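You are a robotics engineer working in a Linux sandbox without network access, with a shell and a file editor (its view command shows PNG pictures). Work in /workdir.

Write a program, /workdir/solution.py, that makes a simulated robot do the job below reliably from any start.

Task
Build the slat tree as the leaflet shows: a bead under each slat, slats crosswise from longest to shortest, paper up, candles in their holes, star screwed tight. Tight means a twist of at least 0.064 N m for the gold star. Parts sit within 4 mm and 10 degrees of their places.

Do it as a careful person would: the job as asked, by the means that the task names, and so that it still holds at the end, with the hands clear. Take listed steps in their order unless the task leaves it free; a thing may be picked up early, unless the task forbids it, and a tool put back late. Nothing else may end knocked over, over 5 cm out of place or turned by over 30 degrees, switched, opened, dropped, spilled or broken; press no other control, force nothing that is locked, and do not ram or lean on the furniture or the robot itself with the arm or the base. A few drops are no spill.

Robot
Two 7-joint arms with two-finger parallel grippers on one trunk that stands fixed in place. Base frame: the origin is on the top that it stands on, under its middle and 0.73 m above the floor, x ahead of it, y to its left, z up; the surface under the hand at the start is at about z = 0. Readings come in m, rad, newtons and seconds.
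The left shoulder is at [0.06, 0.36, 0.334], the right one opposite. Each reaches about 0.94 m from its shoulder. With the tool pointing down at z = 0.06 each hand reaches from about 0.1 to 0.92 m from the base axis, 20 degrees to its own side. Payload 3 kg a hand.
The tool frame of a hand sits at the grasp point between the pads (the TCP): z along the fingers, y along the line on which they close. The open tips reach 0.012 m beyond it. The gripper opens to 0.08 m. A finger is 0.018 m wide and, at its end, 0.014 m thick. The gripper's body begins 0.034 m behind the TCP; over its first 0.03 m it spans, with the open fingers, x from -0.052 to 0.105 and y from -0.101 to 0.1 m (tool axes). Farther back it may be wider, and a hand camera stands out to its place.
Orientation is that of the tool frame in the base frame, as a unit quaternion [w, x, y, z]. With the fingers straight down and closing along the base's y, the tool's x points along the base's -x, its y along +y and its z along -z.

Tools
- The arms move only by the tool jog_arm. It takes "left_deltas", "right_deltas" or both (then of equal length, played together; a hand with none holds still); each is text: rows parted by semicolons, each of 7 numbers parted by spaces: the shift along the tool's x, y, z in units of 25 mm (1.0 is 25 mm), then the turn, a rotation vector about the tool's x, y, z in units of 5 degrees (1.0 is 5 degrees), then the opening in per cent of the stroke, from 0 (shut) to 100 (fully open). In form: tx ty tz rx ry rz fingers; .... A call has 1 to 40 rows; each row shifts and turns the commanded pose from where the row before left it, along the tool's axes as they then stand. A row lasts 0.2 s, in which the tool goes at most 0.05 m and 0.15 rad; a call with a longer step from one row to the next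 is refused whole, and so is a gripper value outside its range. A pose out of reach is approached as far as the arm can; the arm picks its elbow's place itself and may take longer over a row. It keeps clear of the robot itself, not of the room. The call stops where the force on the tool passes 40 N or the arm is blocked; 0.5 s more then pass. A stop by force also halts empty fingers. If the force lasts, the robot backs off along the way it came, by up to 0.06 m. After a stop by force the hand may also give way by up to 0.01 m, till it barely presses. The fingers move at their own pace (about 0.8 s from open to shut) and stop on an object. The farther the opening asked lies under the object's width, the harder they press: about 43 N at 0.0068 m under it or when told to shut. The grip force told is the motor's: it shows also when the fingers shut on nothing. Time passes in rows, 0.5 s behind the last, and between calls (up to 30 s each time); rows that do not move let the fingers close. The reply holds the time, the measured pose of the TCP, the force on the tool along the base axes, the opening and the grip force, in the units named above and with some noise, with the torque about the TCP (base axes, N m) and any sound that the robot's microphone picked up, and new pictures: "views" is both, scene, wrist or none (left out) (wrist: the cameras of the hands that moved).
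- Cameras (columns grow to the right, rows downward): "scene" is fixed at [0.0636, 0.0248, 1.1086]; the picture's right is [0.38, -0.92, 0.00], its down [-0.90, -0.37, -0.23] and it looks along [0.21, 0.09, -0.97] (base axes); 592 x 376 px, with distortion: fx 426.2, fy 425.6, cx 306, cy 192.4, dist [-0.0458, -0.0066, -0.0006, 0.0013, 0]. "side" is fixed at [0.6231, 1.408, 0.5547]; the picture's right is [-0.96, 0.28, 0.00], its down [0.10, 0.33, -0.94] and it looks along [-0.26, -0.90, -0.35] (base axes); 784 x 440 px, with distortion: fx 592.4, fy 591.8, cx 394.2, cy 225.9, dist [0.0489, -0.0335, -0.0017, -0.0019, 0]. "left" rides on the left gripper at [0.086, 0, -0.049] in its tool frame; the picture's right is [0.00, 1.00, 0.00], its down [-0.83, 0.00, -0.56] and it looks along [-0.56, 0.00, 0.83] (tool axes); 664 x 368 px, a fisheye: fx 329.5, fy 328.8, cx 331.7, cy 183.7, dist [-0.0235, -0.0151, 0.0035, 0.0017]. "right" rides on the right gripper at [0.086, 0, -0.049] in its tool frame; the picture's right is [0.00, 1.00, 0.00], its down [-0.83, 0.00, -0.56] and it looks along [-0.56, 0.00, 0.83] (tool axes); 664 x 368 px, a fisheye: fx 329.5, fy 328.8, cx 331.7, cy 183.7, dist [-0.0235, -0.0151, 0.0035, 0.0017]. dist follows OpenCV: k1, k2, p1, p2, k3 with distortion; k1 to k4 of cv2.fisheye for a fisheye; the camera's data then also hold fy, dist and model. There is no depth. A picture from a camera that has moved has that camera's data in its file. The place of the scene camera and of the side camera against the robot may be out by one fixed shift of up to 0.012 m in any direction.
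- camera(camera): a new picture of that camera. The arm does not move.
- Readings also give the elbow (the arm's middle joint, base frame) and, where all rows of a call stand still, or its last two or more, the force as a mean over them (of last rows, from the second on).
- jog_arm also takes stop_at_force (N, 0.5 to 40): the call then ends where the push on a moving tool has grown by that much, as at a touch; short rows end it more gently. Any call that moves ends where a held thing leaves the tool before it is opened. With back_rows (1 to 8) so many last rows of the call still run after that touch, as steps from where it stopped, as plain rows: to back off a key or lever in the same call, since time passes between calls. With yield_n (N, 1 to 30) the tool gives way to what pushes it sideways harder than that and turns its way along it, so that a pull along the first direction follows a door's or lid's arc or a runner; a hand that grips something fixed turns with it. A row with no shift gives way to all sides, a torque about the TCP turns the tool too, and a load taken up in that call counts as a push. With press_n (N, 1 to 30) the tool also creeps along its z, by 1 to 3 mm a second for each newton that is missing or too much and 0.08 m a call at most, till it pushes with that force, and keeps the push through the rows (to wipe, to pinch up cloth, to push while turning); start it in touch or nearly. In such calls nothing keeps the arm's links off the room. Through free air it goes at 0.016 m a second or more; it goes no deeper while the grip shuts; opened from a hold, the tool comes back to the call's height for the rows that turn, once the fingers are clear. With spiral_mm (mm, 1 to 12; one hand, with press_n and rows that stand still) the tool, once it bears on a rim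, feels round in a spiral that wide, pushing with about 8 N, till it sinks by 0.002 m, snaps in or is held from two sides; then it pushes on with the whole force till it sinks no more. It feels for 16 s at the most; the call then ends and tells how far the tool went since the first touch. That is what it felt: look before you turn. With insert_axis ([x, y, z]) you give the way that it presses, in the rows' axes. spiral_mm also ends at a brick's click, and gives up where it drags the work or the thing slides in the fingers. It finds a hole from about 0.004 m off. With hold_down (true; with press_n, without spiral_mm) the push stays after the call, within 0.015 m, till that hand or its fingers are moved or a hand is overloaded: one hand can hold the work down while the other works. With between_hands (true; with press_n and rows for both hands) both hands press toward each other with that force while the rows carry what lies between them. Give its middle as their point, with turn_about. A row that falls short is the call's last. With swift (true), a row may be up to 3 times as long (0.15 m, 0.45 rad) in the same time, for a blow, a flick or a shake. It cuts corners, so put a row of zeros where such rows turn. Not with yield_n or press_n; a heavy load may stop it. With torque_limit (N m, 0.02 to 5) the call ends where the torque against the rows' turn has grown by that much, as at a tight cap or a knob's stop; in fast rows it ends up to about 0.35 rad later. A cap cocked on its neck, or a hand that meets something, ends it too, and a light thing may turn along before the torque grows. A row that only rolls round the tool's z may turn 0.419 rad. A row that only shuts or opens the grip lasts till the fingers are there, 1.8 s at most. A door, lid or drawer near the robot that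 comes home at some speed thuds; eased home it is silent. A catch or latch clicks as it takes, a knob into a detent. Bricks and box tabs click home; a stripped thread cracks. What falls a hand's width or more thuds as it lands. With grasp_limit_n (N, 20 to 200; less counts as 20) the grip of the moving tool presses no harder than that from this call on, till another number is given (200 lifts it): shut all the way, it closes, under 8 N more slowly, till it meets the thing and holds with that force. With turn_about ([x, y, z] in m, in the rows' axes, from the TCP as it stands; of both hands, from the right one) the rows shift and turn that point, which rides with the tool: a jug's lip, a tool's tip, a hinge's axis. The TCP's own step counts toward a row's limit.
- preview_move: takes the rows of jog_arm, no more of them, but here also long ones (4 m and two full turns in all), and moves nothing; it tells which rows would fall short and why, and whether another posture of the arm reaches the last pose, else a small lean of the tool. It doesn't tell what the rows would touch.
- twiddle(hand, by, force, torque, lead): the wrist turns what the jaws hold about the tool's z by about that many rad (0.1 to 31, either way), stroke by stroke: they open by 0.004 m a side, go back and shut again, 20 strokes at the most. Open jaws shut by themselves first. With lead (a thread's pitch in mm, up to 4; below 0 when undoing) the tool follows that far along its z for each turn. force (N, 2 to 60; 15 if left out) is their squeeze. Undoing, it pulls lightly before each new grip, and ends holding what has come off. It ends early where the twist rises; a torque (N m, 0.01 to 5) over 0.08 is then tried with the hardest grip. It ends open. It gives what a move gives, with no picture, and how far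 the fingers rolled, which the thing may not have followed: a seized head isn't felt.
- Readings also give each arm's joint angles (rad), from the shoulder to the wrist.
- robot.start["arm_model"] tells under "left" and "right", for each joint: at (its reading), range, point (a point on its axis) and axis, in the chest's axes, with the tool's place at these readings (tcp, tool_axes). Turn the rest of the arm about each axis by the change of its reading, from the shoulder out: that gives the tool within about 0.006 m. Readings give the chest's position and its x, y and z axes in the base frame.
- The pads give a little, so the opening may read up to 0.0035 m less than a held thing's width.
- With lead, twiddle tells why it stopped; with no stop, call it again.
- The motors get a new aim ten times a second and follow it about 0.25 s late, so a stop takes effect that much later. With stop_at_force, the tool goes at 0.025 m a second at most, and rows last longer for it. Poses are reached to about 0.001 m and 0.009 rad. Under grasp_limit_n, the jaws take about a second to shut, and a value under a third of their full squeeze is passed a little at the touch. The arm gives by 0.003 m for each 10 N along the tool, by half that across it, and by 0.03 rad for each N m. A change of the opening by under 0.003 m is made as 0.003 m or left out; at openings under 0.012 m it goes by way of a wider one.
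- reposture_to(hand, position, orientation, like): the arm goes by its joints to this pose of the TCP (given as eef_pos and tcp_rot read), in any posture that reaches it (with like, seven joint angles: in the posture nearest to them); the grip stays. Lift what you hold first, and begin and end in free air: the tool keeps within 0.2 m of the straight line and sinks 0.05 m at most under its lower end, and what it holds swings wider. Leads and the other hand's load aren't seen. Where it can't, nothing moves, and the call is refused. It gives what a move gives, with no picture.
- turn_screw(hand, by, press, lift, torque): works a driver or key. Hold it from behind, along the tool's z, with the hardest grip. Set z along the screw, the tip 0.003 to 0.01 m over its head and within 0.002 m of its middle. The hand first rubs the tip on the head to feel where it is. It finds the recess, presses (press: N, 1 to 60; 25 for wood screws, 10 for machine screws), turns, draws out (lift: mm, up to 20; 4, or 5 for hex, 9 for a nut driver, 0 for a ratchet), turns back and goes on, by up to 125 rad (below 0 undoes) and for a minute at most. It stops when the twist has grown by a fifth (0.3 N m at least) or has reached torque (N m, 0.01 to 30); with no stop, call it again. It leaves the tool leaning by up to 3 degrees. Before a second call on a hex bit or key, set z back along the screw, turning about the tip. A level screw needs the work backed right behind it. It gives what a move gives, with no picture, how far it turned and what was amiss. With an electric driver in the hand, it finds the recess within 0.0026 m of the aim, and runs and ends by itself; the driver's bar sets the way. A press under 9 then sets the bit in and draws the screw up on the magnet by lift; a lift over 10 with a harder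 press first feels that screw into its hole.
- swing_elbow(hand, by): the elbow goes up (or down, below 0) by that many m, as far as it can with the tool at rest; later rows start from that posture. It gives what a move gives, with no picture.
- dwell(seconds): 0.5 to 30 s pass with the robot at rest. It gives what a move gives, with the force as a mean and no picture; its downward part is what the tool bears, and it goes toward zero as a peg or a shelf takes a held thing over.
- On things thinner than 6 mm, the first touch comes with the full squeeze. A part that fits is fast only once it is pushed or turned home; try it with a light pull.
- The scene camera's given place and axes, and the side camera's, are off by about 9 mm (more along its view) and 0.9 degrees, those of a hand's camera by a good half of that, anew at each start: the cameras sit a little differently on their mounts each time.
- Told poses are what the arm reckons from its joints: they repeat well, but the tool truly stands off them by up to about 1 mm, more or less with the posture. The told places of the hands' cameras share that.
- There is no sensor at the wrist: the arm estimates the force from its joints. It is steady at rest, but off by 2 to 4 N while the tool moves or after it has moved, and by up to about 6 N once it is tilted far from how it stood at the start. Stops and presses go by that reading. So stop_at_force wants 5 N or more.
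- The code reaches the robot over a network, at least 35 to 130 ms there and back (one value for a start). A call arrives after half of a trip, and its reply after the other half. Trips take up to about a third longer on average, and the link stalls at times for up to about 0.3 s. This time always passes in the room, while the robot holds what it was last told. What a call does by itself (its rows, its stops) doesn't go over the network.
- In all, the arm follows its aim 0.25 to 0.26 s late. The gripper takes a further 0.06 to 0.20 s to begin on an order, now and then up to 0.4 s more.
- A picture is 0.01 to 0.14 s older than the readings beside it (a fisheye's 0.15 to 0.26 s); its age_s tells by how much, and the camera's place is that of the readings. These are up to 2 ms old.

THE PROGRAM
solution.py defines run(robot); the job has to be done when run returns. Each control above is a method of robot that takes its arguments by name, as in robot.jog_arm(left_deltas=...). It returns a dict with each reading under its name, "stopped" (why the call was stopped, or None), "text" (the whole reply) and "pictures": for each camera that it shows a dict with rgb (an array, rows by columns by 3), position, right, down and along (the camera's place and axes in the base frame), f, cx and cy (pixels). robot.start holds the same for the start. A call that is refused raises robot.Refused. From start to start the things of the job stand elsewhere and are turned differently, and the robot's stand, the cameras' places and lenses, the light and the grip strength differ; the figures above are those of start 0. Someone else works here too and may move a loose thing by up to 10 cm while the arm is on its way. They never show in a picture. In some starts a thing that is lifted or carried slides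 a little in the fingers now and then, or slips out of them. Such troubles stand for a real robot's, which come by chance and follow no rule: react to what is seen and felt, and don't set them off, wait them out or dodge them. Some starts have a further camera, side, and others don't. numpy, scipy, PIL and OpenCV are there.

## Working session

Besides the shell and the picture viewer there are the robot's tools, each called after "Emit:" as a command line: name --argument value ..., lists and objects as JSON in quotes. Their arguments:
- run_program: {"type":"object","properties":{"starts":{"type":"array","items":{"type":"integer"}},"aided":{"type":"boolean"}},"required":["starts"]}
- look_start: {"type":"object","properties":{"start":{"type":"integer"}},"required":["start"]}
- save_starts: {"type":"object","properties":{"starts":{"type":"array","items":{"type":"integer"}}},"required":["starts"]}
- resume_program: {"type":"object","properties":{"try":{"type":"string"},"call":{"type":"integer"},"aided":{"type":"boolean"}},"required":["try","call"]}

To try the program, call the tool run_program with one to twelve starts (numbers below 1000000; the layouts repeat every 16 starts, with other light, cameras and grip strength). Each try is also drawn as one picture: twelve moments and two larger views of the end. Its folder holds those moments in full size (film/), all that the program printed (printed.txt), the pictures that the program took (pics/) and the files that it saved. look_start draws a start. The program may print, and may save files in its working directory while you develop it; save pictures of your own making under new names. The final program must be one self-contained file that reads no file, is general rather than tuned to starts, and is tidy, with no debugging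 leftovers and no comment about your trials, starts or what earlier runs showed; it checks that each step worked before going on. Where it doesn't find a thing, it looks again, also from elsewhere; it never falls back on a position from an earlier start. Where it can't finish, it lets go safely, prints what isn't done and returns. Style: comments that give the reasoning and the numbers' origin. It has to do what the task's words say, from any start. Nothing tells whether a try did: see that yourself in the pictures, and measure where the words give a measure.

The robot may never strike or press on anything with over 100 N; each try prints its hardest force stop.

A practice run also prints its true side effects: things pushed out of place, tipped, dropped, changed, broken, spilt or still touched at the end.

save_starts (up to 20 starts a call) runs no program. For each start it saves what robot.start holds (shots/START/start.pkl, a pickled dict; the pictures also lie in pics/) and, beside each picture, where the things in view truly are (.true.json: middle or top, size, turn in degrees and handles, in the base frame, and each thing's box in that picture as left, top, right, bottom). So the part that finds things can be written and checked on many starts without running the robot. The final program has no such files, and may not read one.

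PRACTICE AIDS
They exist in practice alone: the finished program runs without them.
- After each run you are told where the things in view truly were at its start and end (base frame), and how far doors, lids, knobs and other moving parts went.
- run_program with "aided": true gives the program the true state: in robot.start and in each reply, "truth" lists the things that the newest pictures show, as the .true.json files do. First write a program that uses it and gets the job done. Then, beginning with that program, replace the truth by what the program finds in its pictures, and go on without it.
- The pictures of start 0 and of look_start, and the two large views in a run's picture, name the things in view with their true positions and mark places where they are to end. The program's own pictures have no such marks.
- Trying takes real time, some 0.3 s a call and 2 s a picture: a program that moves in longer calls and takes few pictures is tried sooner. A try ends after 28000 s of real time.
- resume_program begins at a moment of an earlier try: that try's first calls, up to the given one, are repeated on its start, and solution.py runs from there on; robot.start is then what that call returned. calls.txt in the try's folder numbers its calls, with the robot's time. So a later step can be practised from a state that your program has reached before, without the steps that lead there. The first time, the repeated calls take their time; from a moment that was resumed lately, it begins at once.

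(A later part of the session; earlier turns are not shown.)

```bash
cd /workdir && cat src/60_scene.py
```

```text
# ---------------------------------------------------------------------------------------------
# Where things are
# ---------------------------------------------------------------------------------------------

MOUNTS = leeway(6, 6, 0.5, 0.5)  # the data sheet's play of a hand camera on its mount
SEATED = leeway(1, 0.7, 1, 3)  # a part's play on the rod


def pinched(hand):
    """The play of a thing between the pads."""
    return leeway((4, 1.2), 3, (hand.load.cant, 10), hand.load.cant, hand.pose)


class Scene:
    """The robot's latest readings and what is known of the things. A thing without a pose is missing."""

    def __init__(self, robot):
        self.robot, self.readings = robot, robot.start
        self.hands = [Hand(name, self) for name in ("left", "right")]
        self.leaflet, self.foot, self.rack, self.star = Leaflet(), Foot(), Rack(), Star()
        self.beads, self.candles = [Bead() for _ in range(6)], [Candle() for _ in range(6)]
        self.slats = [Slat(length) for length in SLAT_LENGTHS]
        self.everything = [self.foot, self.rack, *self.slats, *self.beads, self.star, *self.candles]
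        self.stack = []  # the beads and slats on the rod, from the bottom up
        self.lit = {}  # the candle in each hole, by (slat, socket)
        self.calibrated = False

    def call(self, method, **arguments):
        self.readings = getattr(self.robot, method)(**arguments)
        return self.readings["stopped"]

    def holder(self, thing):
        return next((hand for hand in self.hands if hand.load is thing), None)

    def known(self):
        return [thing for thing in (self.leaflet, *self.everything) if thing.pose is not None]

    def missing(self):
        return [thing for thing in self.everything if thing.pose is None]

    def star_is_on(self):
        return self.star.pose is not None and self.on_rod(self.star, Foot.stud - 0.001)

    def on_rod(self, thing, below):
        local = inv(self.foot.pose) @ thing.pose
        return bool(norm(local[:2, 3]) < 0.004 and local[2, 3] < below)

    def tree(self):
        parts = [self.foot, *self.stack, *self.lit.values(), *[self.star] * self.star_is_on()]
        return [part for part in parts if not self.holder(part)]

    def spare(self, things):
        """Those that are found and not yet on the tree; first what a hand holds, then the nearest to the tree."""
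        things = [thing for thing in things if thing.pose is not None and thing not in self.tree()]
        return sorted(things, key=lambda thing: (not self.holder(thing), norm(thing.place - self.foot.place)))

    def seat(self, level):
        """The place of the stack's part number `level`. The longest slat lies left to right, as the leaflet shows."""
        height = Foot.top + 0.0268 * (level // 2) + (0.0209 if level % 2 else 0.0074)
        return self.foot.pose @ shift(z=height) @ turn("z", 90 + 90 * (level // 2))

    def holes(self):
        return [(slat, socket) for slat in self.slats for socket in slat.sockets]

    def tree_motion(self, by, slide):
        """A turn of so many degrees, clockwise about the rod, and a level shift."""
        return pose(self.foot.place + slide) @ turn("z", -by) @ pose(-self.foot.place)

    def turn_tree(self, by, slide=STILL):
        motion = self.tree_motion(by, slide)
        for part in self.tree():
            part.pose = motion @ part.pose

    @contextlib.contextmanager
    def supposing(self, by, slide=STILL):
        """For planning: the tree stands turned and shifted meanwhile."""
        self.turn_tree(by, slide)
        yield
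        self.turn_tree(-by, -slide)

    def tree_has_room(self, by, slide):
        line = np.array([self.tree_motion(share * by, share * slide) for share in np.linspace(0, 1, 9)])
        body = [box for part in self.tree() for box in part.body()]
        gaps = solid_gaps(line, body, self.obstacles(self.tree()) + self.stands(), far=0.004)
        return gaps.min() > gaps[0] - 0.001

    def tree_heading(self):
        """Once all slats are on, they show it better than the rod, which they hide."""
        yaw = heading(self.foot.pose)
        if len(self.stack) < 12:
            return yaw
        return yaw + np.mean([wrap(heading(slat.pose) - yaw, 90) for slat in self.slats])

    def ground(self):
        return moved(self.leaflet.pose, Leaflet.ground)

    def stands(self):
        return [box for hand in self.hands for box in hand.arm.stand]

    def built(self, count=6, candles=False):
        """The solid that so many slats will make on the rod."""
        seats = [(slat, self.seat(2 * i + 1)) for i, slat in enumerate(self.slats[:count])]
        return sum([moved(seat, slat.solid) for slat, seat in seats]
                   + [moved(seat @ pose(socket), Candle.solid)
                      for slat, seat in seats for socket in slat.sockets if candles], [])

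    def coming(self, thing):
        """What will be on the tree by the time a loose thing's turn comes, with 6 mm to spare."""
        count = 6
        if thing in self.slats:
            count = self.slats.index(thing)
        elif thing in self.beads:
            count = (len(self.stack) + 1) // 2 + self.spare(self.beads).index(thing)
        return grown(self.built(count, candles=thing is self.star), 0.006)

    def bodies(self, skip):
        things = [thing for thing in self.known() if thing not in skip and not self.holder(thing)]
        return POLE + moved(self.leaflet.pose, Leaflet.room) + [box for thing in things for box in thing.body()]

    def obstacles(self, skip=()):
        return self.bodies(skip) + moved(self.leaflet.pose, Leaflet.peg)

    # ----- things in pictures -----

    def confirm(self, thing, views, spread, reach=10):
        """Fits a thing near where it should be. If it doesn't show there, its pose stays as it was."""
        before = thing.pose
        fit([([thing], spread)], views, self.known(), reach)
        found = match([thing], views, self.known())
        if found.share < thing.sure - 0.1 or found.seen < 0.1:
            thing.pose = before
        return thing.pose is not before

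    def arrange(self):
        """Sets the tree's parts where its build puts them. Only the star, and a slat's turn in its play, are free."""
        before = self.foot.pose
        self.foot.pose = shift(*before[:2, 3], BOARD) @ turn("z", self.tree_heading())
        if self.star in self.tree():
            place = carry(self.foot.pose @ inv(before), self.star.place)
            self.star.pose = pose(place) @ turn("z", heading(self.star.pose))
        for level, part in enumerate(self.stack):
            part.pose = pose(self.seat(level)[:3, 3]) @ turn("z", heading(part.pose))
        for (slat, socket), candle in self.lit.items():
            candle.pose = slat.pose @ pose(socket)

    def fit_tree(self, views, groups=(), mounts=(), tilt=0.3):
        """Fits the tree as these pictures show it, arm errors and all; each slat with its candles has a little play."""
        self.arrange()
        parts = self.tree()
        before = [part.pose for part in parts]
        slats = [([slat, *(candle for hole, candle in self.lit.items() if hole[0] is slat)], leeway(0.25, 0.2, tilt, 2))
                 for slat in self.stack[1::2]]
        fit([(parts, leeway(4, 0.7, 0.1, 1)), *slats, *groups], views, self.known(), reach=10, mounts=mounts)
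        if match([self.foot, *self.stack], views, self.known()).share < 0.6:
            for part, T in zip(parts, before):
                part.pose = T
            raise Trouble("the tree isn't where it was")

    def choose(self, thing, seeds, views, spread, bar=0.0):
        """Takes the seed from which the thing fits best without lying in something else, if it fits well.

        The bar is below 0 where the thing is expected anyway.
        """
        best, winner = thing.sure + bar, None
        for thing.pose in seeds:
            fit([([thing], spread)], views, self.known())
            found = match([thing], views, self.known())
            shows = found.seen > min(0.5, thing.glimpse * len(views)) and (found.whole or bar < 0)
            if found.share > best and shows and not self.overlaps(thing):
                best, winner = found.share, thing.pose
                if best > thing.sure + 0.1:
                    break
        thing.pose = winner
        return winner is not None

    def overlaps(self, thing):
        """By more than the solids' coarseness. Rod and peg go through things, and candles stand in their holes."""
        skip = [thing, self.foot, self.rack, *(self.slats if thing in self.candles else self.candles)]
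        if thing in (self.leaflet, self.foot):
            return False
        return solid_gaps(thing.pose[None], thing.solid, self.bodies(skip) + self.ground())[0] < -0.006

    def propped(self, thing):
        """Whether it touches a neighbour or the board's edge, and so may lean. The rack holds its candles upright."""
        if thing in self.candles and angle(thing.pose[:3, 2], UP) < 20:
            return False
        x, y, _ = carry(inv(self.leaflet.pose) @ thing.pose, thing.points()).T
        inward = np.minimum(x - Leaflet.board[0][0], Leaflet.board[1][1] - np.abs(y))
        on_edge = inward.min() < 0.005 and inward.max() > -0.005
        return on_edge or solid_gaps(thing.pose[None], thing.solid, self.obstacles([thing]))[0] < 0.002

    def mistaken(self, thing, views):
        """Whether it was fitted the wrong way up. A bead's two ends are alike, and its grips are for the upper one."""
        if thing in self.slats:
            return sum(paper(thing, view, self.bodies([thing])) for view in views) < 0
        return thing in self.beads and thing.pose[2, 2] < 0

    def settle(self, thing, views):
        """What lies nearly flat on board or table is taken to lie flat, which makes its place surer."""
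        if self.mistaken(thing, views):
            thing.pose = thing.pose @ turn("x", 180)
        nearly = 1 if self.propped(thing) else 3
        for ground, rest in itertools.product((BOARD, 0), thing.rests):
            normals = (thing.pose @ thing.twins)[:, :3, :3] @ rest[2, :3]
            normal = normals[normals[:, 2].argmax()]
            height = ground + rest[2, 3]
            if angle(normal, UP) < nearly * thing.flat and abs(thing.place[2] - height) < 0.001 * (1 + nearly):
                thing.pose = pose((*thing.place[:2], height), pointing(UP, normal)[:3, :3].T @ thing.pose[:3, :3])
                fit([([thing], STANDING)], views, self.known(), reach=3)
                return STANDING
        return LEANING

    def search(self, thing, views):
        """Poses on board and table where something of the thing's colour and footprint shows."""
        solid = self.obstacles(self.tree() if thing is self.foot and thing.pose is not None else [thing])
        for rest in thing.rests:
            height = BOARD + carry(rest, thing.outlines[0].points)[:, 2].mean()
            for T in Plan(views, self.leaflet, thing.colour, height, solid).search(thing, rest, 25):
                yield shift(z=BOARD) @ T

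    def find_again(self, thing, views):
        """A loose thing, near where it lay or else anywhere in these pictures; unless its place is hidden in them."""
        spread = leeway(20, 2, 6, 30)
        if match([thing], views, self.known()).seen < thing.glimpse + 0.1:
            return
        if not (self.choose(thing, [thing.pose], views, spread, -0.1)
                or self.choose(thing, self.search(thing, views), views, spread)):
            raise Trouble(f"the {thing.name} isn't where it was")
        self.settle(thing, views)

    def find_held(self, hand, views):
        """How a thing sits in the fingers now: it may have slid along the pads, or swung between them."""
        thing, tool = hand.load, hand.pose
        slips = [np.eye(4), *(turn("y", swing) for swing in (-12, 12, -25, 25)),  # first as a push from below does
                 *(shift(x / 1000, 0, z / 1000) for x in (0, 8, -8, 16, -16) for z in (0, 6))]
        if not self.choose(thing, (tool @ slip @ hand.grip for slip in slips), views, pinched(hand), -0.1):
            thing.pose = tool @ hand.grip
            return False
        hand.grip = inv(tool) @ thing.pose
        return True

    def place_tree(self, seeds, views):
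        """Moves the foot, with all that is on it, to whichever of the seeds fits best."""
        before, parts = self.foot.pose, self.tree()[1:] if self.foot.pose is not None else []
        local = [inv(before) @ part.pose for part in parts]

        def stand(place):
            self.foot.pose = place
            for part, T in zip(parts, local):
                part.pose = place @ T

        best, winner = 0.5, before
        for seed in seeds:
            stand(seed)
            fit([([self.foot, *parts], STANDING)], views, self.known())
            share = match([self.foot, *parts], views, self.known()).share
            if share > best + 0.01:
                best, winner = share, self.foot.pose
        stand(winner)
        if winner is before:
            raise Trouble("the tree's foot isn't to be seen")

    def tree_seeds(self, views):
        """Slats hide the foot, so once there are any, the two longest are searched at their own heights."""
        slats = self.stack[1::2]
        for slat in slats[:2]:
            for T in Plan(views, self.leaflet, slat.colour, slat.place[2] + 0.006, []).search(slat, np.eye(4), 3):
                yaw = heading(self.foot.pose) + wrap(heading(T) - heading(slat.pose), 180)
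                yield shift(*T[:2, 3], BOARD) @ turn("z", yaw)
        for place in list(self.search(self.foot, views))[:3] if not slats else ():
            yield from (place @ turn("z", yaw) for yaw in (0, 30, -30))

    def find_foot(self, views):
        """If the tree has been moved, its parts have gone along. The rod's square repeats every 90 degrees."""
        if self.foot.pose is not None:
            with contextlib.suppress(Trouble):
                return self.fit_tree(views)
        self.place_tree(list(self.tree_seeds(views)), views)
        if not self.stack[1:]:
            self.foot.pose = pose(self.foot.place) @ turn("z", wrap(heading(self.foot.pose), 90))

    def other_places(self, thing):
        """Where a missing thing may be apart from the ground: on the rod, or in a hole."""
        if isinstance(thing, Candle):
            racked = [] if self.rack.pose is None else [self.rack.pose @ shift(x, 0, 0.0005) for x in Rack.sockets]
            return racked + [shift(z=z) @ slat.pose @ pose(socket) for slat, socket in self.holes() for z in (0, 0.005)
                             if slat in self.stack]
        if thing is self.star and len(self.stack) == 12:
            return [self.foot.pose @ shift(z=z) @ turn("z", yaw) for z in (0.2, 0.205) for yaw in range(0, 180, 20)]
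        if thing in self.next_parts():
            seat = self.seat(len(self.stack))
            rod_end = shift(z=BOARD + Foot.shoulder - seat[2, 3]) @ seat
            jammed = [rod_end @ turn("y", tilt) for tilt in range(-30, 31, 6)]
            return [shift(z=z) @ seat for z in np.arange(0, BOARD + Foot.stud + 0.01 - seat[2, 3], 0.012)] + jammed
        return []

    def next_parts(self):
        level = len(self.stack)
        return [] if level == 12 else [self.slats[level // 2]] if level % 2 else self.beads

    def review(self, views):
        """Checks each loose thing, and searches for the missing. A candle stays in its hole unless plainly gone."""
        self.find_foot(views)
        shown = {hole: match([candle], views, self.known()) for hole, candle in self.lit.items()}
        self.lit = {hole: self.lit[hole] for hole, found in shown.items() if found.share > 0.3 or found.seen < 1}
        fixed = [self.foot, *self.stack, *self.lit.values()]
        free = [thing for thing in self.everything if thing not in fixed and not self.holder(thing)]
        spreads = {self.rack: STANDING, **dict.fromkeys(self.candles, UPRIGHT)}
        doubts = {}
        for thing in free:
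            doubts[thing] = [] if thing.pose is None else [thing.pose]
            self.choose(thing, doubts[thing], views, spreads.get(thing, LEANING), bar=0.1)
        for thing in free:
            bar = -0.1 * (thing in self.candles)
            if thing.pose is None and not self.choose(thing, self.other_places(thing), views, UPRIGHT, bar):
                seeds = itertools.chain(doubts[thing], self.search(thing, views))
                self.choose(thing, seeds, views, STANDING if thing is self.rack else LEANING)
        lying = [thing for thing in self.spare(free) if thing not in (self.rack, *self.candles)]
        groups = [([thing], self.settle(thing, views)) for thing in lying]
        if not self.calibrated:
            self.calibrated = True
            groups.append(([self.foot], STANDING))
            fit(groups, views, self.known(), reach=4, mounts=[(hand.camera, MOUNTS) for hand in self.hands])
            self.review(views + [view for hand in self.hands for view in self.calibrate_closely(hand, groups)])
        self.take_stock()

    def take_stock(self):
        """Counts as placed what is within the task's 4 mm and 10 degrees of its place."""
        seat = self.seat(len(self.stack))
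        for part in self.spare(self.next_parts()):
            turned = 0 if isinstance(part, Bead) else abs(wrap(heading(part.pose) - heading(seat), 180))
            tilted = angle(part.pose[:3, 2], UP)
            if norm(part.place - seat[:3, 3]) < 0.004 and max(tilted, turned) < 10 and not self.holder(part):
                self.stack.append(part)
                break
        for (slat, socket), candle in itertools.product(self.holes(), self.spare(self.candles)):
            if slat in self.stack and not self.holder(candle) and angle(candle.pose[:3, 2], UP) < 10:
                off = candle.place - carry(slat.pose, socket)
                if norm(off[:2]) < 0.004 and abs(off[2]) < 0.008:  # the job presses home what stands high
                    self.lit[slat, socket] = candle

    # ----- looking around -----

    def fit_leaflet(self, seed, views):
        """Along with the cameras' mounts, from their told places."""
        for hand in self.hands:
            hand.camera.correction[:] = np.eye(4)
        self.leaflet.pose = seed
        for reach in (24, 10):
            fit([([self.leaflet], STANDING)], views, reach=reach, mounts=[(hand.camera, MOUNTS) for hand in self.hands])
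        return match([self.leaflet], views)

    def leaflet_seeds(self, view):
        shifts = np.array(list(itertools.product(np.arange(-0.12, 0.14, 0.008), np.arange(-0.16, 0.16, 0.008), [0])))
        for y in (-0.3, 0, 0.3):
            self.leaflet.pose = shift(0.5, view.pose[1, 3] + y, BOARD)
            yield sweep(self.leaflet, view, shifts)

    def find_leaflet(self):
        """The leaflet tells where board and walls are. Till then the hands stay high, the elbows over the shoulders."""
        for hand in self.hands:
            hand.move(shift(z=0.42 - hand.pose[2, 3]) @ hand.pose, step=0.04)
        views = []
        for x, y in ((0.34, 0.35), (0.42, 0.18), (0.46, 0.34)):
            for hand in self.hands:
                hand.reposture(hand.arm.postures((shift(x, hand.side * y, 0.42) @ downward())[None])[0][0, 0])
                views.append(hand.look())
            seeds = [seed for view in views for seed in self.leaflet_seeds(view)]
            found = self.fit_leaflet(max(seeds, key=lambda seed: np.prod(self.fit_leaflet(seed, views)[:2])), views)
            if found.share > Leaflet.sure and found.seen > 0.5:
                return views
        self.leaflet.pose = None
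        raise Trouble("the leaflet isn't to be seen")

    def calibrate(self, views):
        """A first fit of the cameras' mounts, on the leaflet; and their colour casts, by the board's middle colour."""
        self.fit_leaflet(self.leaflet.pose, views)
        grid = itertools.product(np.arange(-0.33, 0, 0.02), np.arange(-0.42, 0.42, 0.02), [0])
        board = carry(self.leaflet.pose, list(grid))
        for hand in self.hands:
            seen = [(view, view.project(board)) for view in views if view.camera is hand.camera]
            colours = np.concatenate([view.read(pixels)[view.shows(pixels)] for view, pixels in seen])
            hand.camera.tint[:] *= np.median(colours / colours[:, 1:2], axis=0)

    def calibrate_closely(self, hand, groups):
        """Over the rod only the wrist rolls: the arm's own errors stay the same, and near and far things both show."""
        over = hand.over(self.foot.place + 0.245 * UP)
        middle, views = (hand.arm.low[6] + hand.arm.high[6]) / 2, []
        hand.other.park()
        for roll in (-2.1, 0, 2.1) if over else ():
            if hand.travel(np.r_[over.posture[:6], middle + roll]):
                views.append(hand.look())
        if len(views) == 3:
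            fit(groups, views, self.known(), reach=5, mounts=[(hand.camera, leeway(1.5, 1.5, 0.3, 0.3))])
        return views

    def survey(self):
        """Each hand looks at its half of the board from four sides; then, for what is missing, from elsewhere."""
        views = self.find_leaflet() if self.leaflet.pose is None else []
        rounds = ([(-0.2, 0.2, 0.42, *side) for side in ((0, 30), (80, 10), (160, 20), (-80, 25))],
                  [(-0.4, 0.1, 0.4, 0, 40), (-0.4, 0.45, 0.4, 0, 30),
                   (0, 0.42, 0.38, 40, 20), (-0.17, 0.08, 0.36, 90, -10)])
        for looks in rounds:
            for hand in self.hands:
                hand.other.park()
                for x, y, distance, yaw, lean in looks:
                    target = carry(self.leaflet.pose, (x, hand.side * y, 0))
                    views.append(hand.look_at(target, distance, hand.side * yaw, lean))
            views = [view for view in views if view]
            if not self.calibrated:
                self.calibrate(views)
            self.review(views)
            if not self.missing():
                return
```

```bash
cd /workdir && cat src/70_fetch.py; cat tmp/dev.py tmp/flip.py tmp/p2.py
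```

```text
# ---------------------------------------------------------------------------------------------
# Getting a thing into the hand that can put it in its place
# ---------------------------------------------------------------------------------------------

# Where a thing is to go, from how far above it comes, and what gives way to it there.
Errand = collections.namedtuple("Errand", "seat rise yielding", defaults=[()])
Way = collections.namedtuple("Way", "cost hand grasp pick")
Spot = collections.namedtuple("Spot", "reach lying")


class Fetcher:
    def __init__(self, scene):
        self.scene = scene
        self.troubles = 0  # how often in a row the present step has gone wrong

    def picks(self, hand, thing, grasps, solid):
        """Ways to take a thing where it lies: from above, or else along the fingers or from only just above.

        If it leans, the hand may stay up to 16 degrees nearer to level than it does; the pads then square it.
        """
        for width, group in itertools.groupby(grasps, key=lambda grasp: grasp.width):
            options, tried = [], set()
            for grasp in group:
                tool = thing.pose @ grasp.tool
                slope = np.degrees(np.arcsin(np.clip(tool[2, 1], -1, 1)))
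                options.append((grasp, tool, grasp.cost))
                for cant in np.clip(slope, -16, 16) * np.array([0.5, 1]) if 6 < abs(slope) < 25 else thing.rolls:
                    canted = tool @ shift(z=0.007) @ turn("x", cant) @ shift(z=-0.007)
                    options.append((grasp, canted, grasp.cost + abs(cant) / 4 + 2 * (abs(slope) < 6)))
            group, tools, costs = (list(column) for column in zip(*options))
            tools, costs = np.array(tools), np.array(costs)
            closing = tools[:, :3, 1]
            upward = unit(UP - closing * closing[:, 2:])
            rises = np.r_[0.06 * upward, -0.06 * tools[:, :3, 2], 0.025 * upward]
            tools, costs = np.r_[tools, tools, tools], np.r_[costs, costs + 4, costs + 8]
            for pick in hand.reaches(tools, costs, fingers(width + SPARE), rises, solid):
                if pick.index not in tried:
                    tried.add(pick.index)
                    yield Way(pick.cost, hand, group[pick.index % len(group)], pick)

    def put(self, hand, thing, grasp, errand):
        tools = errand.seat @ thing.twins @ grasp.tool
        return next(hand.reaches(tools, np.zeros(len(tools)), fingers(grasp.width + SPARE), errand.rise * UP,
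                                 self.scene.obstacles([thing, *errand.yielding])), None)

    def best_way(self, thing, errand=None, solid=None):
        """The best way to take the thing. One that doesn't serve for the errand means a second grip, and costs more."""
        solid = self.scene.obstacles([thing]) if solid is None else solid
        grasps, ways = list(thing.grasps()), []
        for hand in self.scene.hands if errand else ():
            tried = []
            for way in self.picks(hand, thing, [grasp for grasp in grasps if thing.serves(grasp.tool)], solid):
                if not any(np.allclose(twin, way.grasp.tool) for twin in tried):
                    tried += list(thing.twins @ way.grasp.tool)
                    put = self.put(hand, thing, way.grasp, errand)
                    if put:
                        ways.append(way._replace(cost=way.cost + put.cost))
                    if put or len(tried) > 20 * len(thing.twins):
                        break
        for hand in self.scene.hands if all(way.cost > 12 for way in ways) else ():
            usual = min((grasp for grasp in grasps if thing.serves(grasp.tool)), key=lambda grasp: grasp.cost)
            for way in itertools.islice(self.picks(hand, thing, grasps, solid), 1):
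                stranded = errand and not self.put(hand.other, thing, usual, errand)
                ways.append(way._replace(cost=way.cost + (18 if stranded else 10)))
        return min(ways, key=lambda way: way.cost, default=None)

    def close_in(self, hand, thing, grasp, pick, tool):
        """Down to `tool` the way the pick was planned, and shut. A stop within 3 mm of it is the tips on the board."""
        high = pose(pick.high[:3, 3] - pick.tool[:3, 3]) @ tool
        hand.move(high)
        hand.move(tool, step=0.0025, stop_at_force=10)  # short rows, since a finger may land on something hard
        if apart(hand.pose, tool)[0] > 0.003 or not hand.take(thing, grasp):
            hand.move(high)
            raise hand.failed(pick.posture, f"the fingers missed the {thing.name}")
        return high

    def seize(self, thing, errand=None):
        """Grips a thing; tells the hand, and the pose it came from. Plans anew if a close look shows it elsewhere."""
        for _ in range(6):
            way = self.best_way(thing, errand)
            if way is None:
                self.unblock(thing)
                continue
            hand, planned = way.hand, thing.pose
            hand.other.park()
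            hand.set_fingers(way.grasp.width + SPARE)
            if not hand.travel(way.pick.posture):
                continue
            self.scene.find_again(thing, [hand.look()])
            thing.pose = min(thing.pose @ thing.twins, key=lambda twin: apart(twin, planned)[1])
            distance, degrees = apart(planned, thing.pose)
            if distance < 0.004 and degrees < 8:
                return hand, self.close_in(hand, thing, way.grasp, way.pick, thing.pose @ inv(planned) @ way.pick.tool)
        raise Trouble(f"the {thing.name} can't be taken")

    def pick_up(self, thing, errand=None):
        hand, high = self.seize(thing, errand)
        hand.lift(high)
        return hand

    def unblock(self, thing):
        """Lays aside a neighbour that keeps the fingers from the thing; failing that, pushes the thing out."""
        scene, start = self.scene, thing.pose
        gaps = {other: solid_gaps(start[None], thing.solid, other.body(), far=0.1)[0]
                for other in scene.spare([*scene.beads, *scene.slats, scene.star]) if other is not thing}
        for other in sorted(gaps, key=gaps.get)[:3]:
            in_the_way = gaps[other] < 0.1 and self.best_way(thing, solid=scene.obstacles([thing, other]))
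            if in_the_way and self.best_way(other):
                return self.lay_aside(self.pick_up(other))
        for slide in self.slides(thing):
            helps = self.best_way(thing.at(pose(slide) @ start), solid=grown(scene.obstacles([thing]), 0.006))
            push = helps and self.push_for(thing, slide)
            if push:
                return self.push(thing, slide, *push)
        raise Trouble(f"the {thing.name} is out of both hands' reach")

    def slides(self, thing):
        """Free level shifts: first short ones, and those along or across the thing, which go straight."""
        scene, points = self.scene, carry(thing.pose, thing.points())[:, :2]
        along = np.r_[np.linalg.svd(points - points.mean(axis=0), full_matrices=False)[2][0], 0]
        solids = scene.obstacles([thing]) + scene.stands(), scene.ground()
        choices = itertools.product((0.04, 0.07, 0.11, 0.15), range(0, 360, 30))
        for length, yaw in sorted(choices, key=lambda choice: choice[0] + 0.075 * (choice[1] % 90 > 0)):
            slide = carry(turn("z", yaw), length * along)
            line = np.array([pose(share * slide) @ thing.pose for share in np.linspace(0, 1, 9)])
            gaps = (solid_gaps(line, thing.solid, solid, far=0.004) for solid in solids)
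            if all(gap.min() > gap[0] - 0.001 for gap in gaps):
                yield slide

    def touches(self, thing, ahead):
        """Costs and tool poses from which shut fingers, needing less room than open ones, can move a thing ahead.

        They stand 5 mm behind its middle, or 3 mm over its top.
        """
        points, leans = carry(thing.pose, thing.points()), (0, 7, -7, 15, -15, -25, 30, 45)
        middle = np.r_[(points.min(axis=0) + points.max(axis=0))[:2] / 2, points[:, 2].min()]
        for yaw, lean, aside, height in itertools.product(range(0, 360, 90), leans, (0, 0.006, -0.006), (0.002, 0.006)):
            point = middle + aside * np.cross(UP, ahead) + height * UP
            tool = pinch(point, np.degrees(np.arctan2(ahead[1], ahead[0])) + yaw, lean, 0, -0.009 * np.sign(lean))
            backs = np.array([pose(-back * ahead) @ tool for back in np.arange(0.01, 0.16, 0.003)])
            clear = solid_gaps(backs, fingers(0), thing.body(), far=0.01) > 0.005
            yield abs(lean) / 15 + 300 * (abs(aside) + height) + (yaw % 180 > 0), backs[clear.argmax()]
        leans = (0, 15, -15, 30, -25, 45, -34, 56)
        for point, yaw, lean in itertools.product(thing.tops(ahead), range(0, 360, 5), leans):
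            tool = pinch(point + 0.003 * UP, yaw, lean, 0, -0.009 * np.sign(lean))
            yield abs(lean) / 15 + 3 + 3 * (yaw % 15 > 0), tool

    def push_for(self, thing, slide):
        """A hand that can make the slide, and its way to the thing; or None."""
        scene, (costs, tools) = self.scene, zip(*self.touches(thing, unit(slide)))
        for hand in sorted(scene.hands, key=lambda hand: norm(hand.arm.shoulder - thing.place)):
            reaches = hand.reaches(np.array(tools), costs, fingers(0), 0.05 * UP, scene.obstacles())
            for reach in itertools.islice(reaches, 60):
                starts = np.array([reach.tool, reach.high])
                ways = hand.reaches(starts, (0, 0), fingers(0), slide, scene.obstacles([thing]))
                if len({way.index for way in ways}) == 2:
                    return hand, reach
        return None

    def push(self, thing, slide, hand, reach):
        planned, on_top = thing.place, solid_gaps(reach.tool[None], fingers(0), thing.body())[0] < 0.004
        hand.other.park()
        hand.set_fingers(0.0)
        hand.go(reach.posture)
        self.scene.find_again(thing, [hand.look()])
        if norm(thing.place - planned) > 0.004:
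            return
        hand.move(reach.high)
        touched = hand.move(shift(z=-0.009 * on_top) @ reach.tool, stop_at_force=6)
        start = shift(z=-0.002 * on_top) @ hand.pose  # about 7 N, by the arm's give
        if on_top or not touched:
            hand.move(start, pose(slide) @ start, stop_at_force=20)
            thing.pose = pose((hand.pose - start)[:3, 3] * [1, 1, 0]) @ thing.pose
        hand.move(pose(0.05 * UP - 0.004 * unit(slide)) @ hand.pose)
        self.scene.find_again(thing, [hand.look()])

    def spot(self, hand, rests):
        """A way to lay what the hand holds on a free patch of the board, from where it can be taken by a usual grip.

        If the hand can't lean enough to lay it flat, it is set on an edge, from which it tips flat.
        """
        scene, thing, grasp = self.scene, hand.load, inv(hand.grip)
        tips = frames((0.009, hand.width / 2 + 0.021, TIP + 0.001))  # of the opened fingers
        points = np.r_[thing.points(), carry(grasp, tips)]
        solid, tools, costs, poses = scene.obstacles() + scene.coming(thing), [], [], []
        places = np.array(list(itertools.product(np.arange(-0.31, 0.1, 0.03), np.arange(-0.39, 0.4, 0.03), [0])))
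        for rest, yaw in itertools.product(rests, range(0, 360, 45)):
            lying = turn("z", yaw) @ min(rest @ thing.twins, key=lambda T: (T @ grasp)[2, 2])
            ends = places[:, None] + carry(lying, points)
            inside = (ends[..., 0].min(axis=1) > -0.335) & (np.abs(ends[..., 1]).max(axis=1) < 0.43)
            spots = np.array([scene.leaflet.pose @ pose(place) for place in places[inside]])
            room = solid_gaps(spots @ lying, thing.solid, solid + scene.stands(), far=0.06)
            spots, room = spots[room > 0.015], room[room > 0.015]
            for tip in (0, 15, -15, 30, -30):
                tool = lying @ grasp @ turn("y", tip)
                rise = 0.001 - carry(tool @ hand.grip, points)[:, 2].min()
                drop = rise + (tool @ hand.grip - lying)[2, 3]
                if drop < 0.012 and (tip == 0 or tool[2, 2] < (lying @ grasp)[2, 2]):
                    tools += list(spots @ shift(z=rise) @ tool)
                    costs += list(0.25 / room + 3 * np.abs(spots[:, 1, 3]) + 600 * drop + abs(tip) / 4)
                    poses += list(spots @ lying)
        reaches = hand.reaches(np.reshape(tools, (-1, 4, 4)), costs, fingers(hand.width + SPARE), 0.05 * UP, solid)
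        spots = [Spot(reach, poses[reach.index]) for reach in itertools.islice(reaches, 40)]
        ways = ((spot, self.best_way(thing.at(spot.lying), solid=solid)) for spot in spots)
        return next((spot for spot, way in ways if way and way.grasp.cost < 8), spots[0] if spots else None)

    def lay_aside(self, hand, spot=None):
        thing = hand.load
        spot = spot or self.spot(hand, thing.rests)
        if spot is None:
            raise Trouble(f"there is no room to lay the {thing.name} down")
        hand.other.park()
        hand.go(spot.reach.posture)
        hand.move(spot.reach.tool, stop_at_force=6)
        hand.release()
        thing.pose = spot.lying
        hand.move(spot.reach.high)

    def meeting(self, giver):
        """Postures in which the giver offers the thing, high over the board, and the other hand can take it."""
        scene, thing, taker = self.scene, giver.load, giver.other
        offers = list(itertools.product((0.36, 0.43, 0.3), (0, 0.1, -0.1), (0, 25, -25), (45, 30, 60, 90)))
        tools = np.array([shift(x, y, 0.38) @ downward(90 * taker.side + yaw, -lean) for x, y, yaw, lean in offers])
        costs = [abs(lean - 45) / 30 + 3 * abs(y) for _, y, _, lean in offers]
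        grasps = [grasp for grasp in thing.grasps() if thing.serves(grasp.tool)]
        best, tried = None, set()
        for offer in giver.reaches(tools, costs, giver.front(), STILL, scene.obstacles()):
            if offer.index in tried or best and offer.cost > best[0] - 2:
                continue
            tried.add(offer.index)
            takes = offer.tool @ giver.grip @ np.array([grasp.tool for grasp in grasps])
            solid = scene.obstacles() + moved(offer.tool, PALM + fingers(giver.width + SPARE))
            take = next(taker.reaches(takes, [grasp.cost for grasp in grasps], fingers(grasps[0].width + SPARE),
                                      -0.07 * takes[:, :3, 2], solid, offer.posture), None)
            if take and (best is None or offer.cost + take.cost < best[0]):
                best = (offer.cost + take.cost, offer, take, grasps[take.index])
        return best

    def hand_over(self, giver, offer, take, grasp):
        scene, thing, taker = self.scene, giver.load, giver.other
        taker.park()
        giver.go(offer.posture)
        taker.set_fingers(grasp.width + SPARE)
        taker.go(take.posture)
        if not scene.find_held(giver, [giver.look(), taker.look()]):
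            self.lay_aside(giver)
            raise Trouble(f"the {thing.name} has shifted in the fingers")
        scene.confirm(thing, [taker.look()], leeway(1.5, 1.5, 0.5, 0.5), reach=5)  # the two arms differ by 1 to 2 mm
        self.close_in(taker, thing, grasp, take, thing.pose @ grasp.tool)
        giver.release()
        giver.move(giver.pose @ shift(z=-0.08))
        giver.park()
        return taker

    def fetch(self, things, errand):
        """Brings one of the things over the errand's seat; returns the hand that holds it."""
        scene = self.scene
        spare = scene.spare(things)
        if not spare:
            raise Trouble(f"no {things[0].name} is to be seen")
        thing = spare[0 if scene.holder(spare[0]) else self.troubles % len(spare)]
        for hand in scene.hands:
            if hand.load and hand.load is not thing:
                self.lay_aside(hand)
        for _ in range(4):
            hand = scene.holder(thing) or self.pick_up(thing, errand)
            put = thing.serves(hand.grasp.tool) and self.put(hand, thing, hand.grasp, errand)
            if put:
                hand.other.park()
                hand.go(put.posture)
                return hand
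            slender = thing in scene.candles  # it may roll or topple when put down
            if slender and thing.serves(hand.grasp.tool):  # turning the tree comes first
                raise Trouble(f"the candle's hole is out of the {hand.name} hand's reach")
            spot = not slender and self.spot(hand, [rest for rest in thing.rests if rest[2, 2] > 0.9])
            meeting = not spot and self.meeting(hand)
            if meeting:
                self.hand_over(hand, *meeting[1:])
            else:
                self.lay_aside(hand, spot)
        raise Trouble(f"the {thing.name} can't be brought to its place")


# ===== dev wrapper =====
import pickle, time, traceback, os
np.set_printoptions(precision=1, suppress=True, linewidth=220)
D = dict(n=0, pend=[], t0=time.time(), truth=None, ck={})
def log(*a): print(*a, file=open('log.txt', 'a'))
def dump_state(sc, job=None):
    E = [sc.leaflet] + sc.everything; ix = lambda t: next(i for i, e in enumerate(E) if e is t)
    return dict(poses=[None if t.pose is None else t.pose.copy() for t in E], stack=[ix(t) for t in sc.stack], lit=[(ix(s), x, ix(c)) for (s, x), c in sc.lit.items()],
                cal=sc.calibrated, bias=[(h.bias.copy(), np.linalg.qr(h.sightings, mode='r')) for h in sc.hands], readings={k: v for k, v in sc.readings.items() if k not in ('pictures', 'text')},
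                hands=[(h.opening, ix(h.load) if h.load else None, h.grip, h.width, h.camera.correction.copy(), h.camera.tint.copy()) for h in sc.hands],
                job={k: v for k, v in vars(job).items() if k not in ('scene', 'pressed')} if job else {})
def load_state(sc, st):
    E = [sc.leaflet] + sc.everything
    for t, p in zip(E, st['poses']): t.pose = None if p is None else p.copy()
    sc.stack = [E[i] for i in st['stack']]; sc.lit = {(E[s], E[s].sockets[x[0] > 0]): E[c] for s, x, c in [(s, (float(x[0]),), c) for s, x, c in st['lit']]}; sc.calibrated = st['cal']; sc.readings = st['readings']
    for h, (o, l, g, w, c, t) in zip(sc.hands, st['hands']):
        h.opening, h.load, h.grip, h.width = o, None if l is None else E[l], g, w; h.camera.correction[:] = c; h.camera.tint[:] = t
    for h, (b, g) in zip(sc.hands, st.get('bias', [])): h.bias, h.sightings = b, g
def flush():
    for rec, view in D['pend']:
        rec.update(after=dump_state(D['sc']), correction=view.camera.correction.copy(), blockers=view.blockers)
        pickle.dump(rec, open('v%04d.pkl' % rec['n'], 'wb'))
    D['pend'] = []
class Proxy:
    def __init__(s, r): s.r = r; s.start = r.start; s.Refused = r.Refused
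    def __getattr__(s, m):
        def f(**k):
            flush(); D['n'] += 1
            try: r = getattr(s.r, m)(**k)
            except s.r.Refused as e: log('   #%d %s REFUSED %s' % (D['n'], m, str(e)[:150]), np.array(k.get('position', 0)) * 1000, np.round(k.get('like', 0), 2).tolist(), 'from', [h.q.round(2).tolist() for h in D['sc'].hands]); raise
            if m == 'camera': D['truth'] = r.get('truth'); log('   #%d camera %s' % (D['n'], k['camera']))
            elif m not in ('dwell', 'preview_move'):
                h = k.get('hand') or ('left' if 'left_deltas' in k else 'right')
                log('   #%d %s %s t=%.0f' % (D['n'], m[:4], h[0], r['clock']), np.array(r[h + '_eef_pos']) * 1000, 'F', np.array(r[h + '_force']), 'Tz %.2f' % r[h + '_wrist_torque'][2], 'gap %.1f' % (r[h + '_finger_gap'] * 1000),
                    *['%s=%s' % (a[:5], b) for a, b in k.items() if a in ('stop_at_force', 'press_n', 'torque_limit')], ('STOP ' + r['stopped'][:110]) if r['stopped'] else '', r.get('heard') or '')
            return r
        return f
def err(t):
    if not D['truth'] or t.pose is None: return ''
    key = t.name.split()[-1]; c = carry(t.pose, (0, 0, .0245 if key == 'candle' else 0))
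    L = [x for x in D['truth'] if key in x['name'] and (key != 'slat' or abs(x['size'][0] - t.length) < .005)]
    if not L: return ''
    x = min(L, key=lambda x: norm(c - x['centre']))
    return 'ERR %s tilt %.0f/%s' % ((c - x['centre']) * 1000, angle(t.pose[:3, 2], UP), x['tilt']) + (' yaw %.1f' % wrap(heading(t.pose) - x['yaw'], 180) if key == 'slat' else '')
def wrapm(cls, name, after=None, before=None):
    g = getattr(cls, name)
    def f(s, *a, **k):
        if before: before(s, *a, **k)
        t = time.time(); r = g(s, *a, **k)
        if after: after(s, r, time.time() - t, *a, **k)
        return r
    setattr(cls, name, f)
_match = match
def match(*a, **k):
    r = _match(*a, **k); D['m'] = D.get('m', []) + [r]; return r
def shares(): m, D['m'] = D.get('m', []), []; return ' '.join('%.2f/%.2f' % x[:2] for x in m[:8]) + ('..%d' % len(m) if len(m) > 8 else '')
def told(s, r, dt, thing, *a, **k): log('     fit', thing.name, r, shares(), '' if thing.pose is None else '%s h%.1f' % (thing.place * 1000, heading(thing.pose)), err(thing))
wrapm(Scene, 'choose', told, lambda *a, **k: shares()); wrapm(Scene, 'confirm', told, lambda *a, **k: shares())
def viewed(h, view, dt, p):
    q = {k: v for k, v in p.items() if k != 'rgb'}
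    D['pend'].append((dict(n=D['n'], hand=h.name, pic=q, png=cv2.imencode('.png', p['rgb'][:, :, ::-1])[1], before=dump_state(h.scene), truth=D['truth']), view))
wrapm(Hand, 'view', viewed)
wrapm(Fetcher, 'best_way', lambda s, r, dt, thing, *a, **k: log('     way', thing.name, '%.1fs' % dt, r and '%s cost %.1f grasp %.1f lean %.0f yaw %.0f' % (r.hand.name, r.cost, r.grasp.cost, angle(-r.pick.tool[:3, 2], UP), heading(r.pick.tool @ turn('z', 180)))))
wrapm(Job, 'move_tree', before=lambda s, by, slide=STILL: log('  == swivel', by, slide * 1000))
wrapm(Job, 'unblock', before=lambda s, t: log('  == Job.unblock'))
for _n in ('lay_aside', 'hand_over', 'unblock', 'push'): wrapm(Fetcher, _n, before=lambda s, *a, _n=_n, **k: log('  ==', _n))
wrapm(Scene, 'survey', lambda s, r, dt: log('  surveyed %.0fs missing' % dt, [t.name for t in s.missing()], len(s.stack), len(s.lit)))
def stepped(job):
    D['ck'][D['n']] = dump_state(job.scene, job); pickle.dump(D['ck'], open('ck.pkl', 'wb'))
    log('STEP', len(job.scene.stack), len(job.scene.lit), 'call', D['n'], 't=%.0f' % job.scene.readings['clock'], 'real %.0f cpu %.0f' % (time.time() - D['t0'], time.process_time()))
    if len(job.scene.stack) + len(job.scene.lit) >= STOP: raise SystemExit
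wrapm(Job, 'step', before=stepped)
def treed(s, r, dt, views, *a, **k):
    h = next((h for h in s.hands if h.load), None); x = ''
    if h: x = 'held-rod(tool) %s grip %s' % (h.pose[:3, :3].T @ ((h.load.place - carry(s.foot.pose, (0, 0, .2))) * [1000, 1000, 0]), (inv(h.pose) @ h.load.pose)[:3, 3] * 1000)
    if s.star_is_on(): x += ' star %s' % ((inv(s.foot.pose) @ s.star.pose)[:3, 3] * 1000) + ' h%.0f' % heading(s.star.pose)
    log('     tree', len(views), shares(), s.foot.place * 1000, 'h%.1f tilt %.2f' % (heading(s.foot.pose), angle(s.foot.pose[:3, 2], UP)), x)
wrapm(Scene, 'fit_tree', treed, lambda *a, **k: shares())
wrapm(Hand, 'move', lambda h, r, dt, *g, **k: g and log('       off', (h.pose[:3, 3] - g[-1][:3, 3]) * 1000, '%.1f' % apart(h.pose, g[-1])[1], 'roll %.0f' % h.roll))
def camlog(s, *a, **k): log('     cams', *[np.r_[h.camera.correction[:3, 3] * 1000, np.degrees(rotvec(h.camera.correction)) * 10] for h in s.hands], s.foot.place * 1000, 'bias', *[h.bias * 1000 for h in s.hands])
wrapm(Scene, 'calibrate_closely', camlog, camlog)
wrapm(Job, 'press_candle', lambda s, r, dt, *a: log('     pressed %.1f' % (r * 1000)))
_ji = Job.__init__
def _jinit(s, sc):
    _ji(s, sc)
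    if RESUME:
        s.pressed = set(sc.lit); s.home = D['job'].get('home'); s.home = pose(sc.foot.place) @ turn('z', s.home) if np.isscalar(s.home) else s.home; s.tight = D['job'].get('tight', False)
Job.__init__ = _jinit
_ti = Trouble.__init__
Trouble.__init__ = lambda s, m: (log('  TROUBLE', m), _ti(s, m))[1]
_si = Scene.__init__
def _sinit(s, robot):
    _si(s, robot); D['sc'] = s
    if RESUME:
        def miss(r):
            if 'left_eef_pos' in robot.start: return abs(pickle.load(open('/workdir/runs/%s/ck.pkl' % r[0], 'rb'))[r[1]]['readings']['clock'] - robot.start['clock'])
            try: return norm(np.array(pickle.load(open('/workdir/runs/%s/v%04d.pkl' % r, 'rb'))['pic']['position']) - list(robot.start['pictures'].values())[0]['position'])
            except OSError: return 9
        r = min(RESUME, key=miss); log('RESUME', r, miss(r))
        st = pickle.load(open('/workdir/runs/%s/ck.pkl' % r[0], 'rb'))[r[1]]; load_state(s, st); D['n'] = r[1]; D['job'] = st['job']
        def skip(*a): del s.survey
        s.survey = skip
Scene.__init__ = _sinit
_run = run
def run(robot):
    if 'arm_model' not in robot.start: robot.start.update({k: v for k, v in pickle.load(open('/workdir/shots/0/start.pkl', 'rb')).items() if k != 'pictures'})
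    try: _run(Proxy(robot))
    except SystemExit: pass
    except Exception: log(traceback.format_exc()); print('CRASH', traceback.format_exc()[-600:])
    flush(); log('END real %.0f cpu %.0f calls %d' % (time.time() - D['t0'], time.process_time(), D['n']))
wrapm(Scene, 'place_tree', lambda s, r, dt, *a: log('     placed', shares(), s.foot.place * 1000, 'h%.1f' % s.tree_heading(), 'true', ['%.0f' % wrap(t['yaw'], 90) for t in D['truth'] or [] if 'slat' in t['name']][:2]), lambda *a: shares())
def felt0(s, hand, slat, socket): D['g'] = hand.grip; D['sl'] = carry(slat.pose, socket)
def felt(s, r, dt, hand, slat, socket):
    R = turn('z', heading(hand.pose))[:3, :3]
    log('     felt foot', (hand.pose[:3, :3] @ (hand.grip - D['g'])[:3, 3]) @ R * 1000, 'hole', (carry(slat.pose, socket) - D['sl']) @ R * 1000)
wrapm(Job, 'feel_candle', felt, felt0)
def overturn(job, slat, roll):
    hand = job.pick_up(slat)
    slat.serves = lambda g: angle((turn('x', -roll) @ g)[:3, 2], -UP) < 42
    m = job.meeting(hand); hand = job.hand_over(hand, *m[1:]); del slat.serves
    job.lay_aside(hand, job.spot(hand, [Slat.rests[1 + (roll == 180)]]))
import sys
exec(open('/workdir/tmp/kin.py').read().replace("sys.argv[0].endswith('kin.py')","False"))
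l,roll=int(sys.argv[1]),int(sys.argv[2]); sc=layout(l)
for s in sc.slats:
    s.pose=shift(z=.009*(roll!=180))@s.pose@turn('x',roll)
u=Job.undone; Job.undone=lambda s:len(s.scene.stack)<12
dry(l,sc)
```

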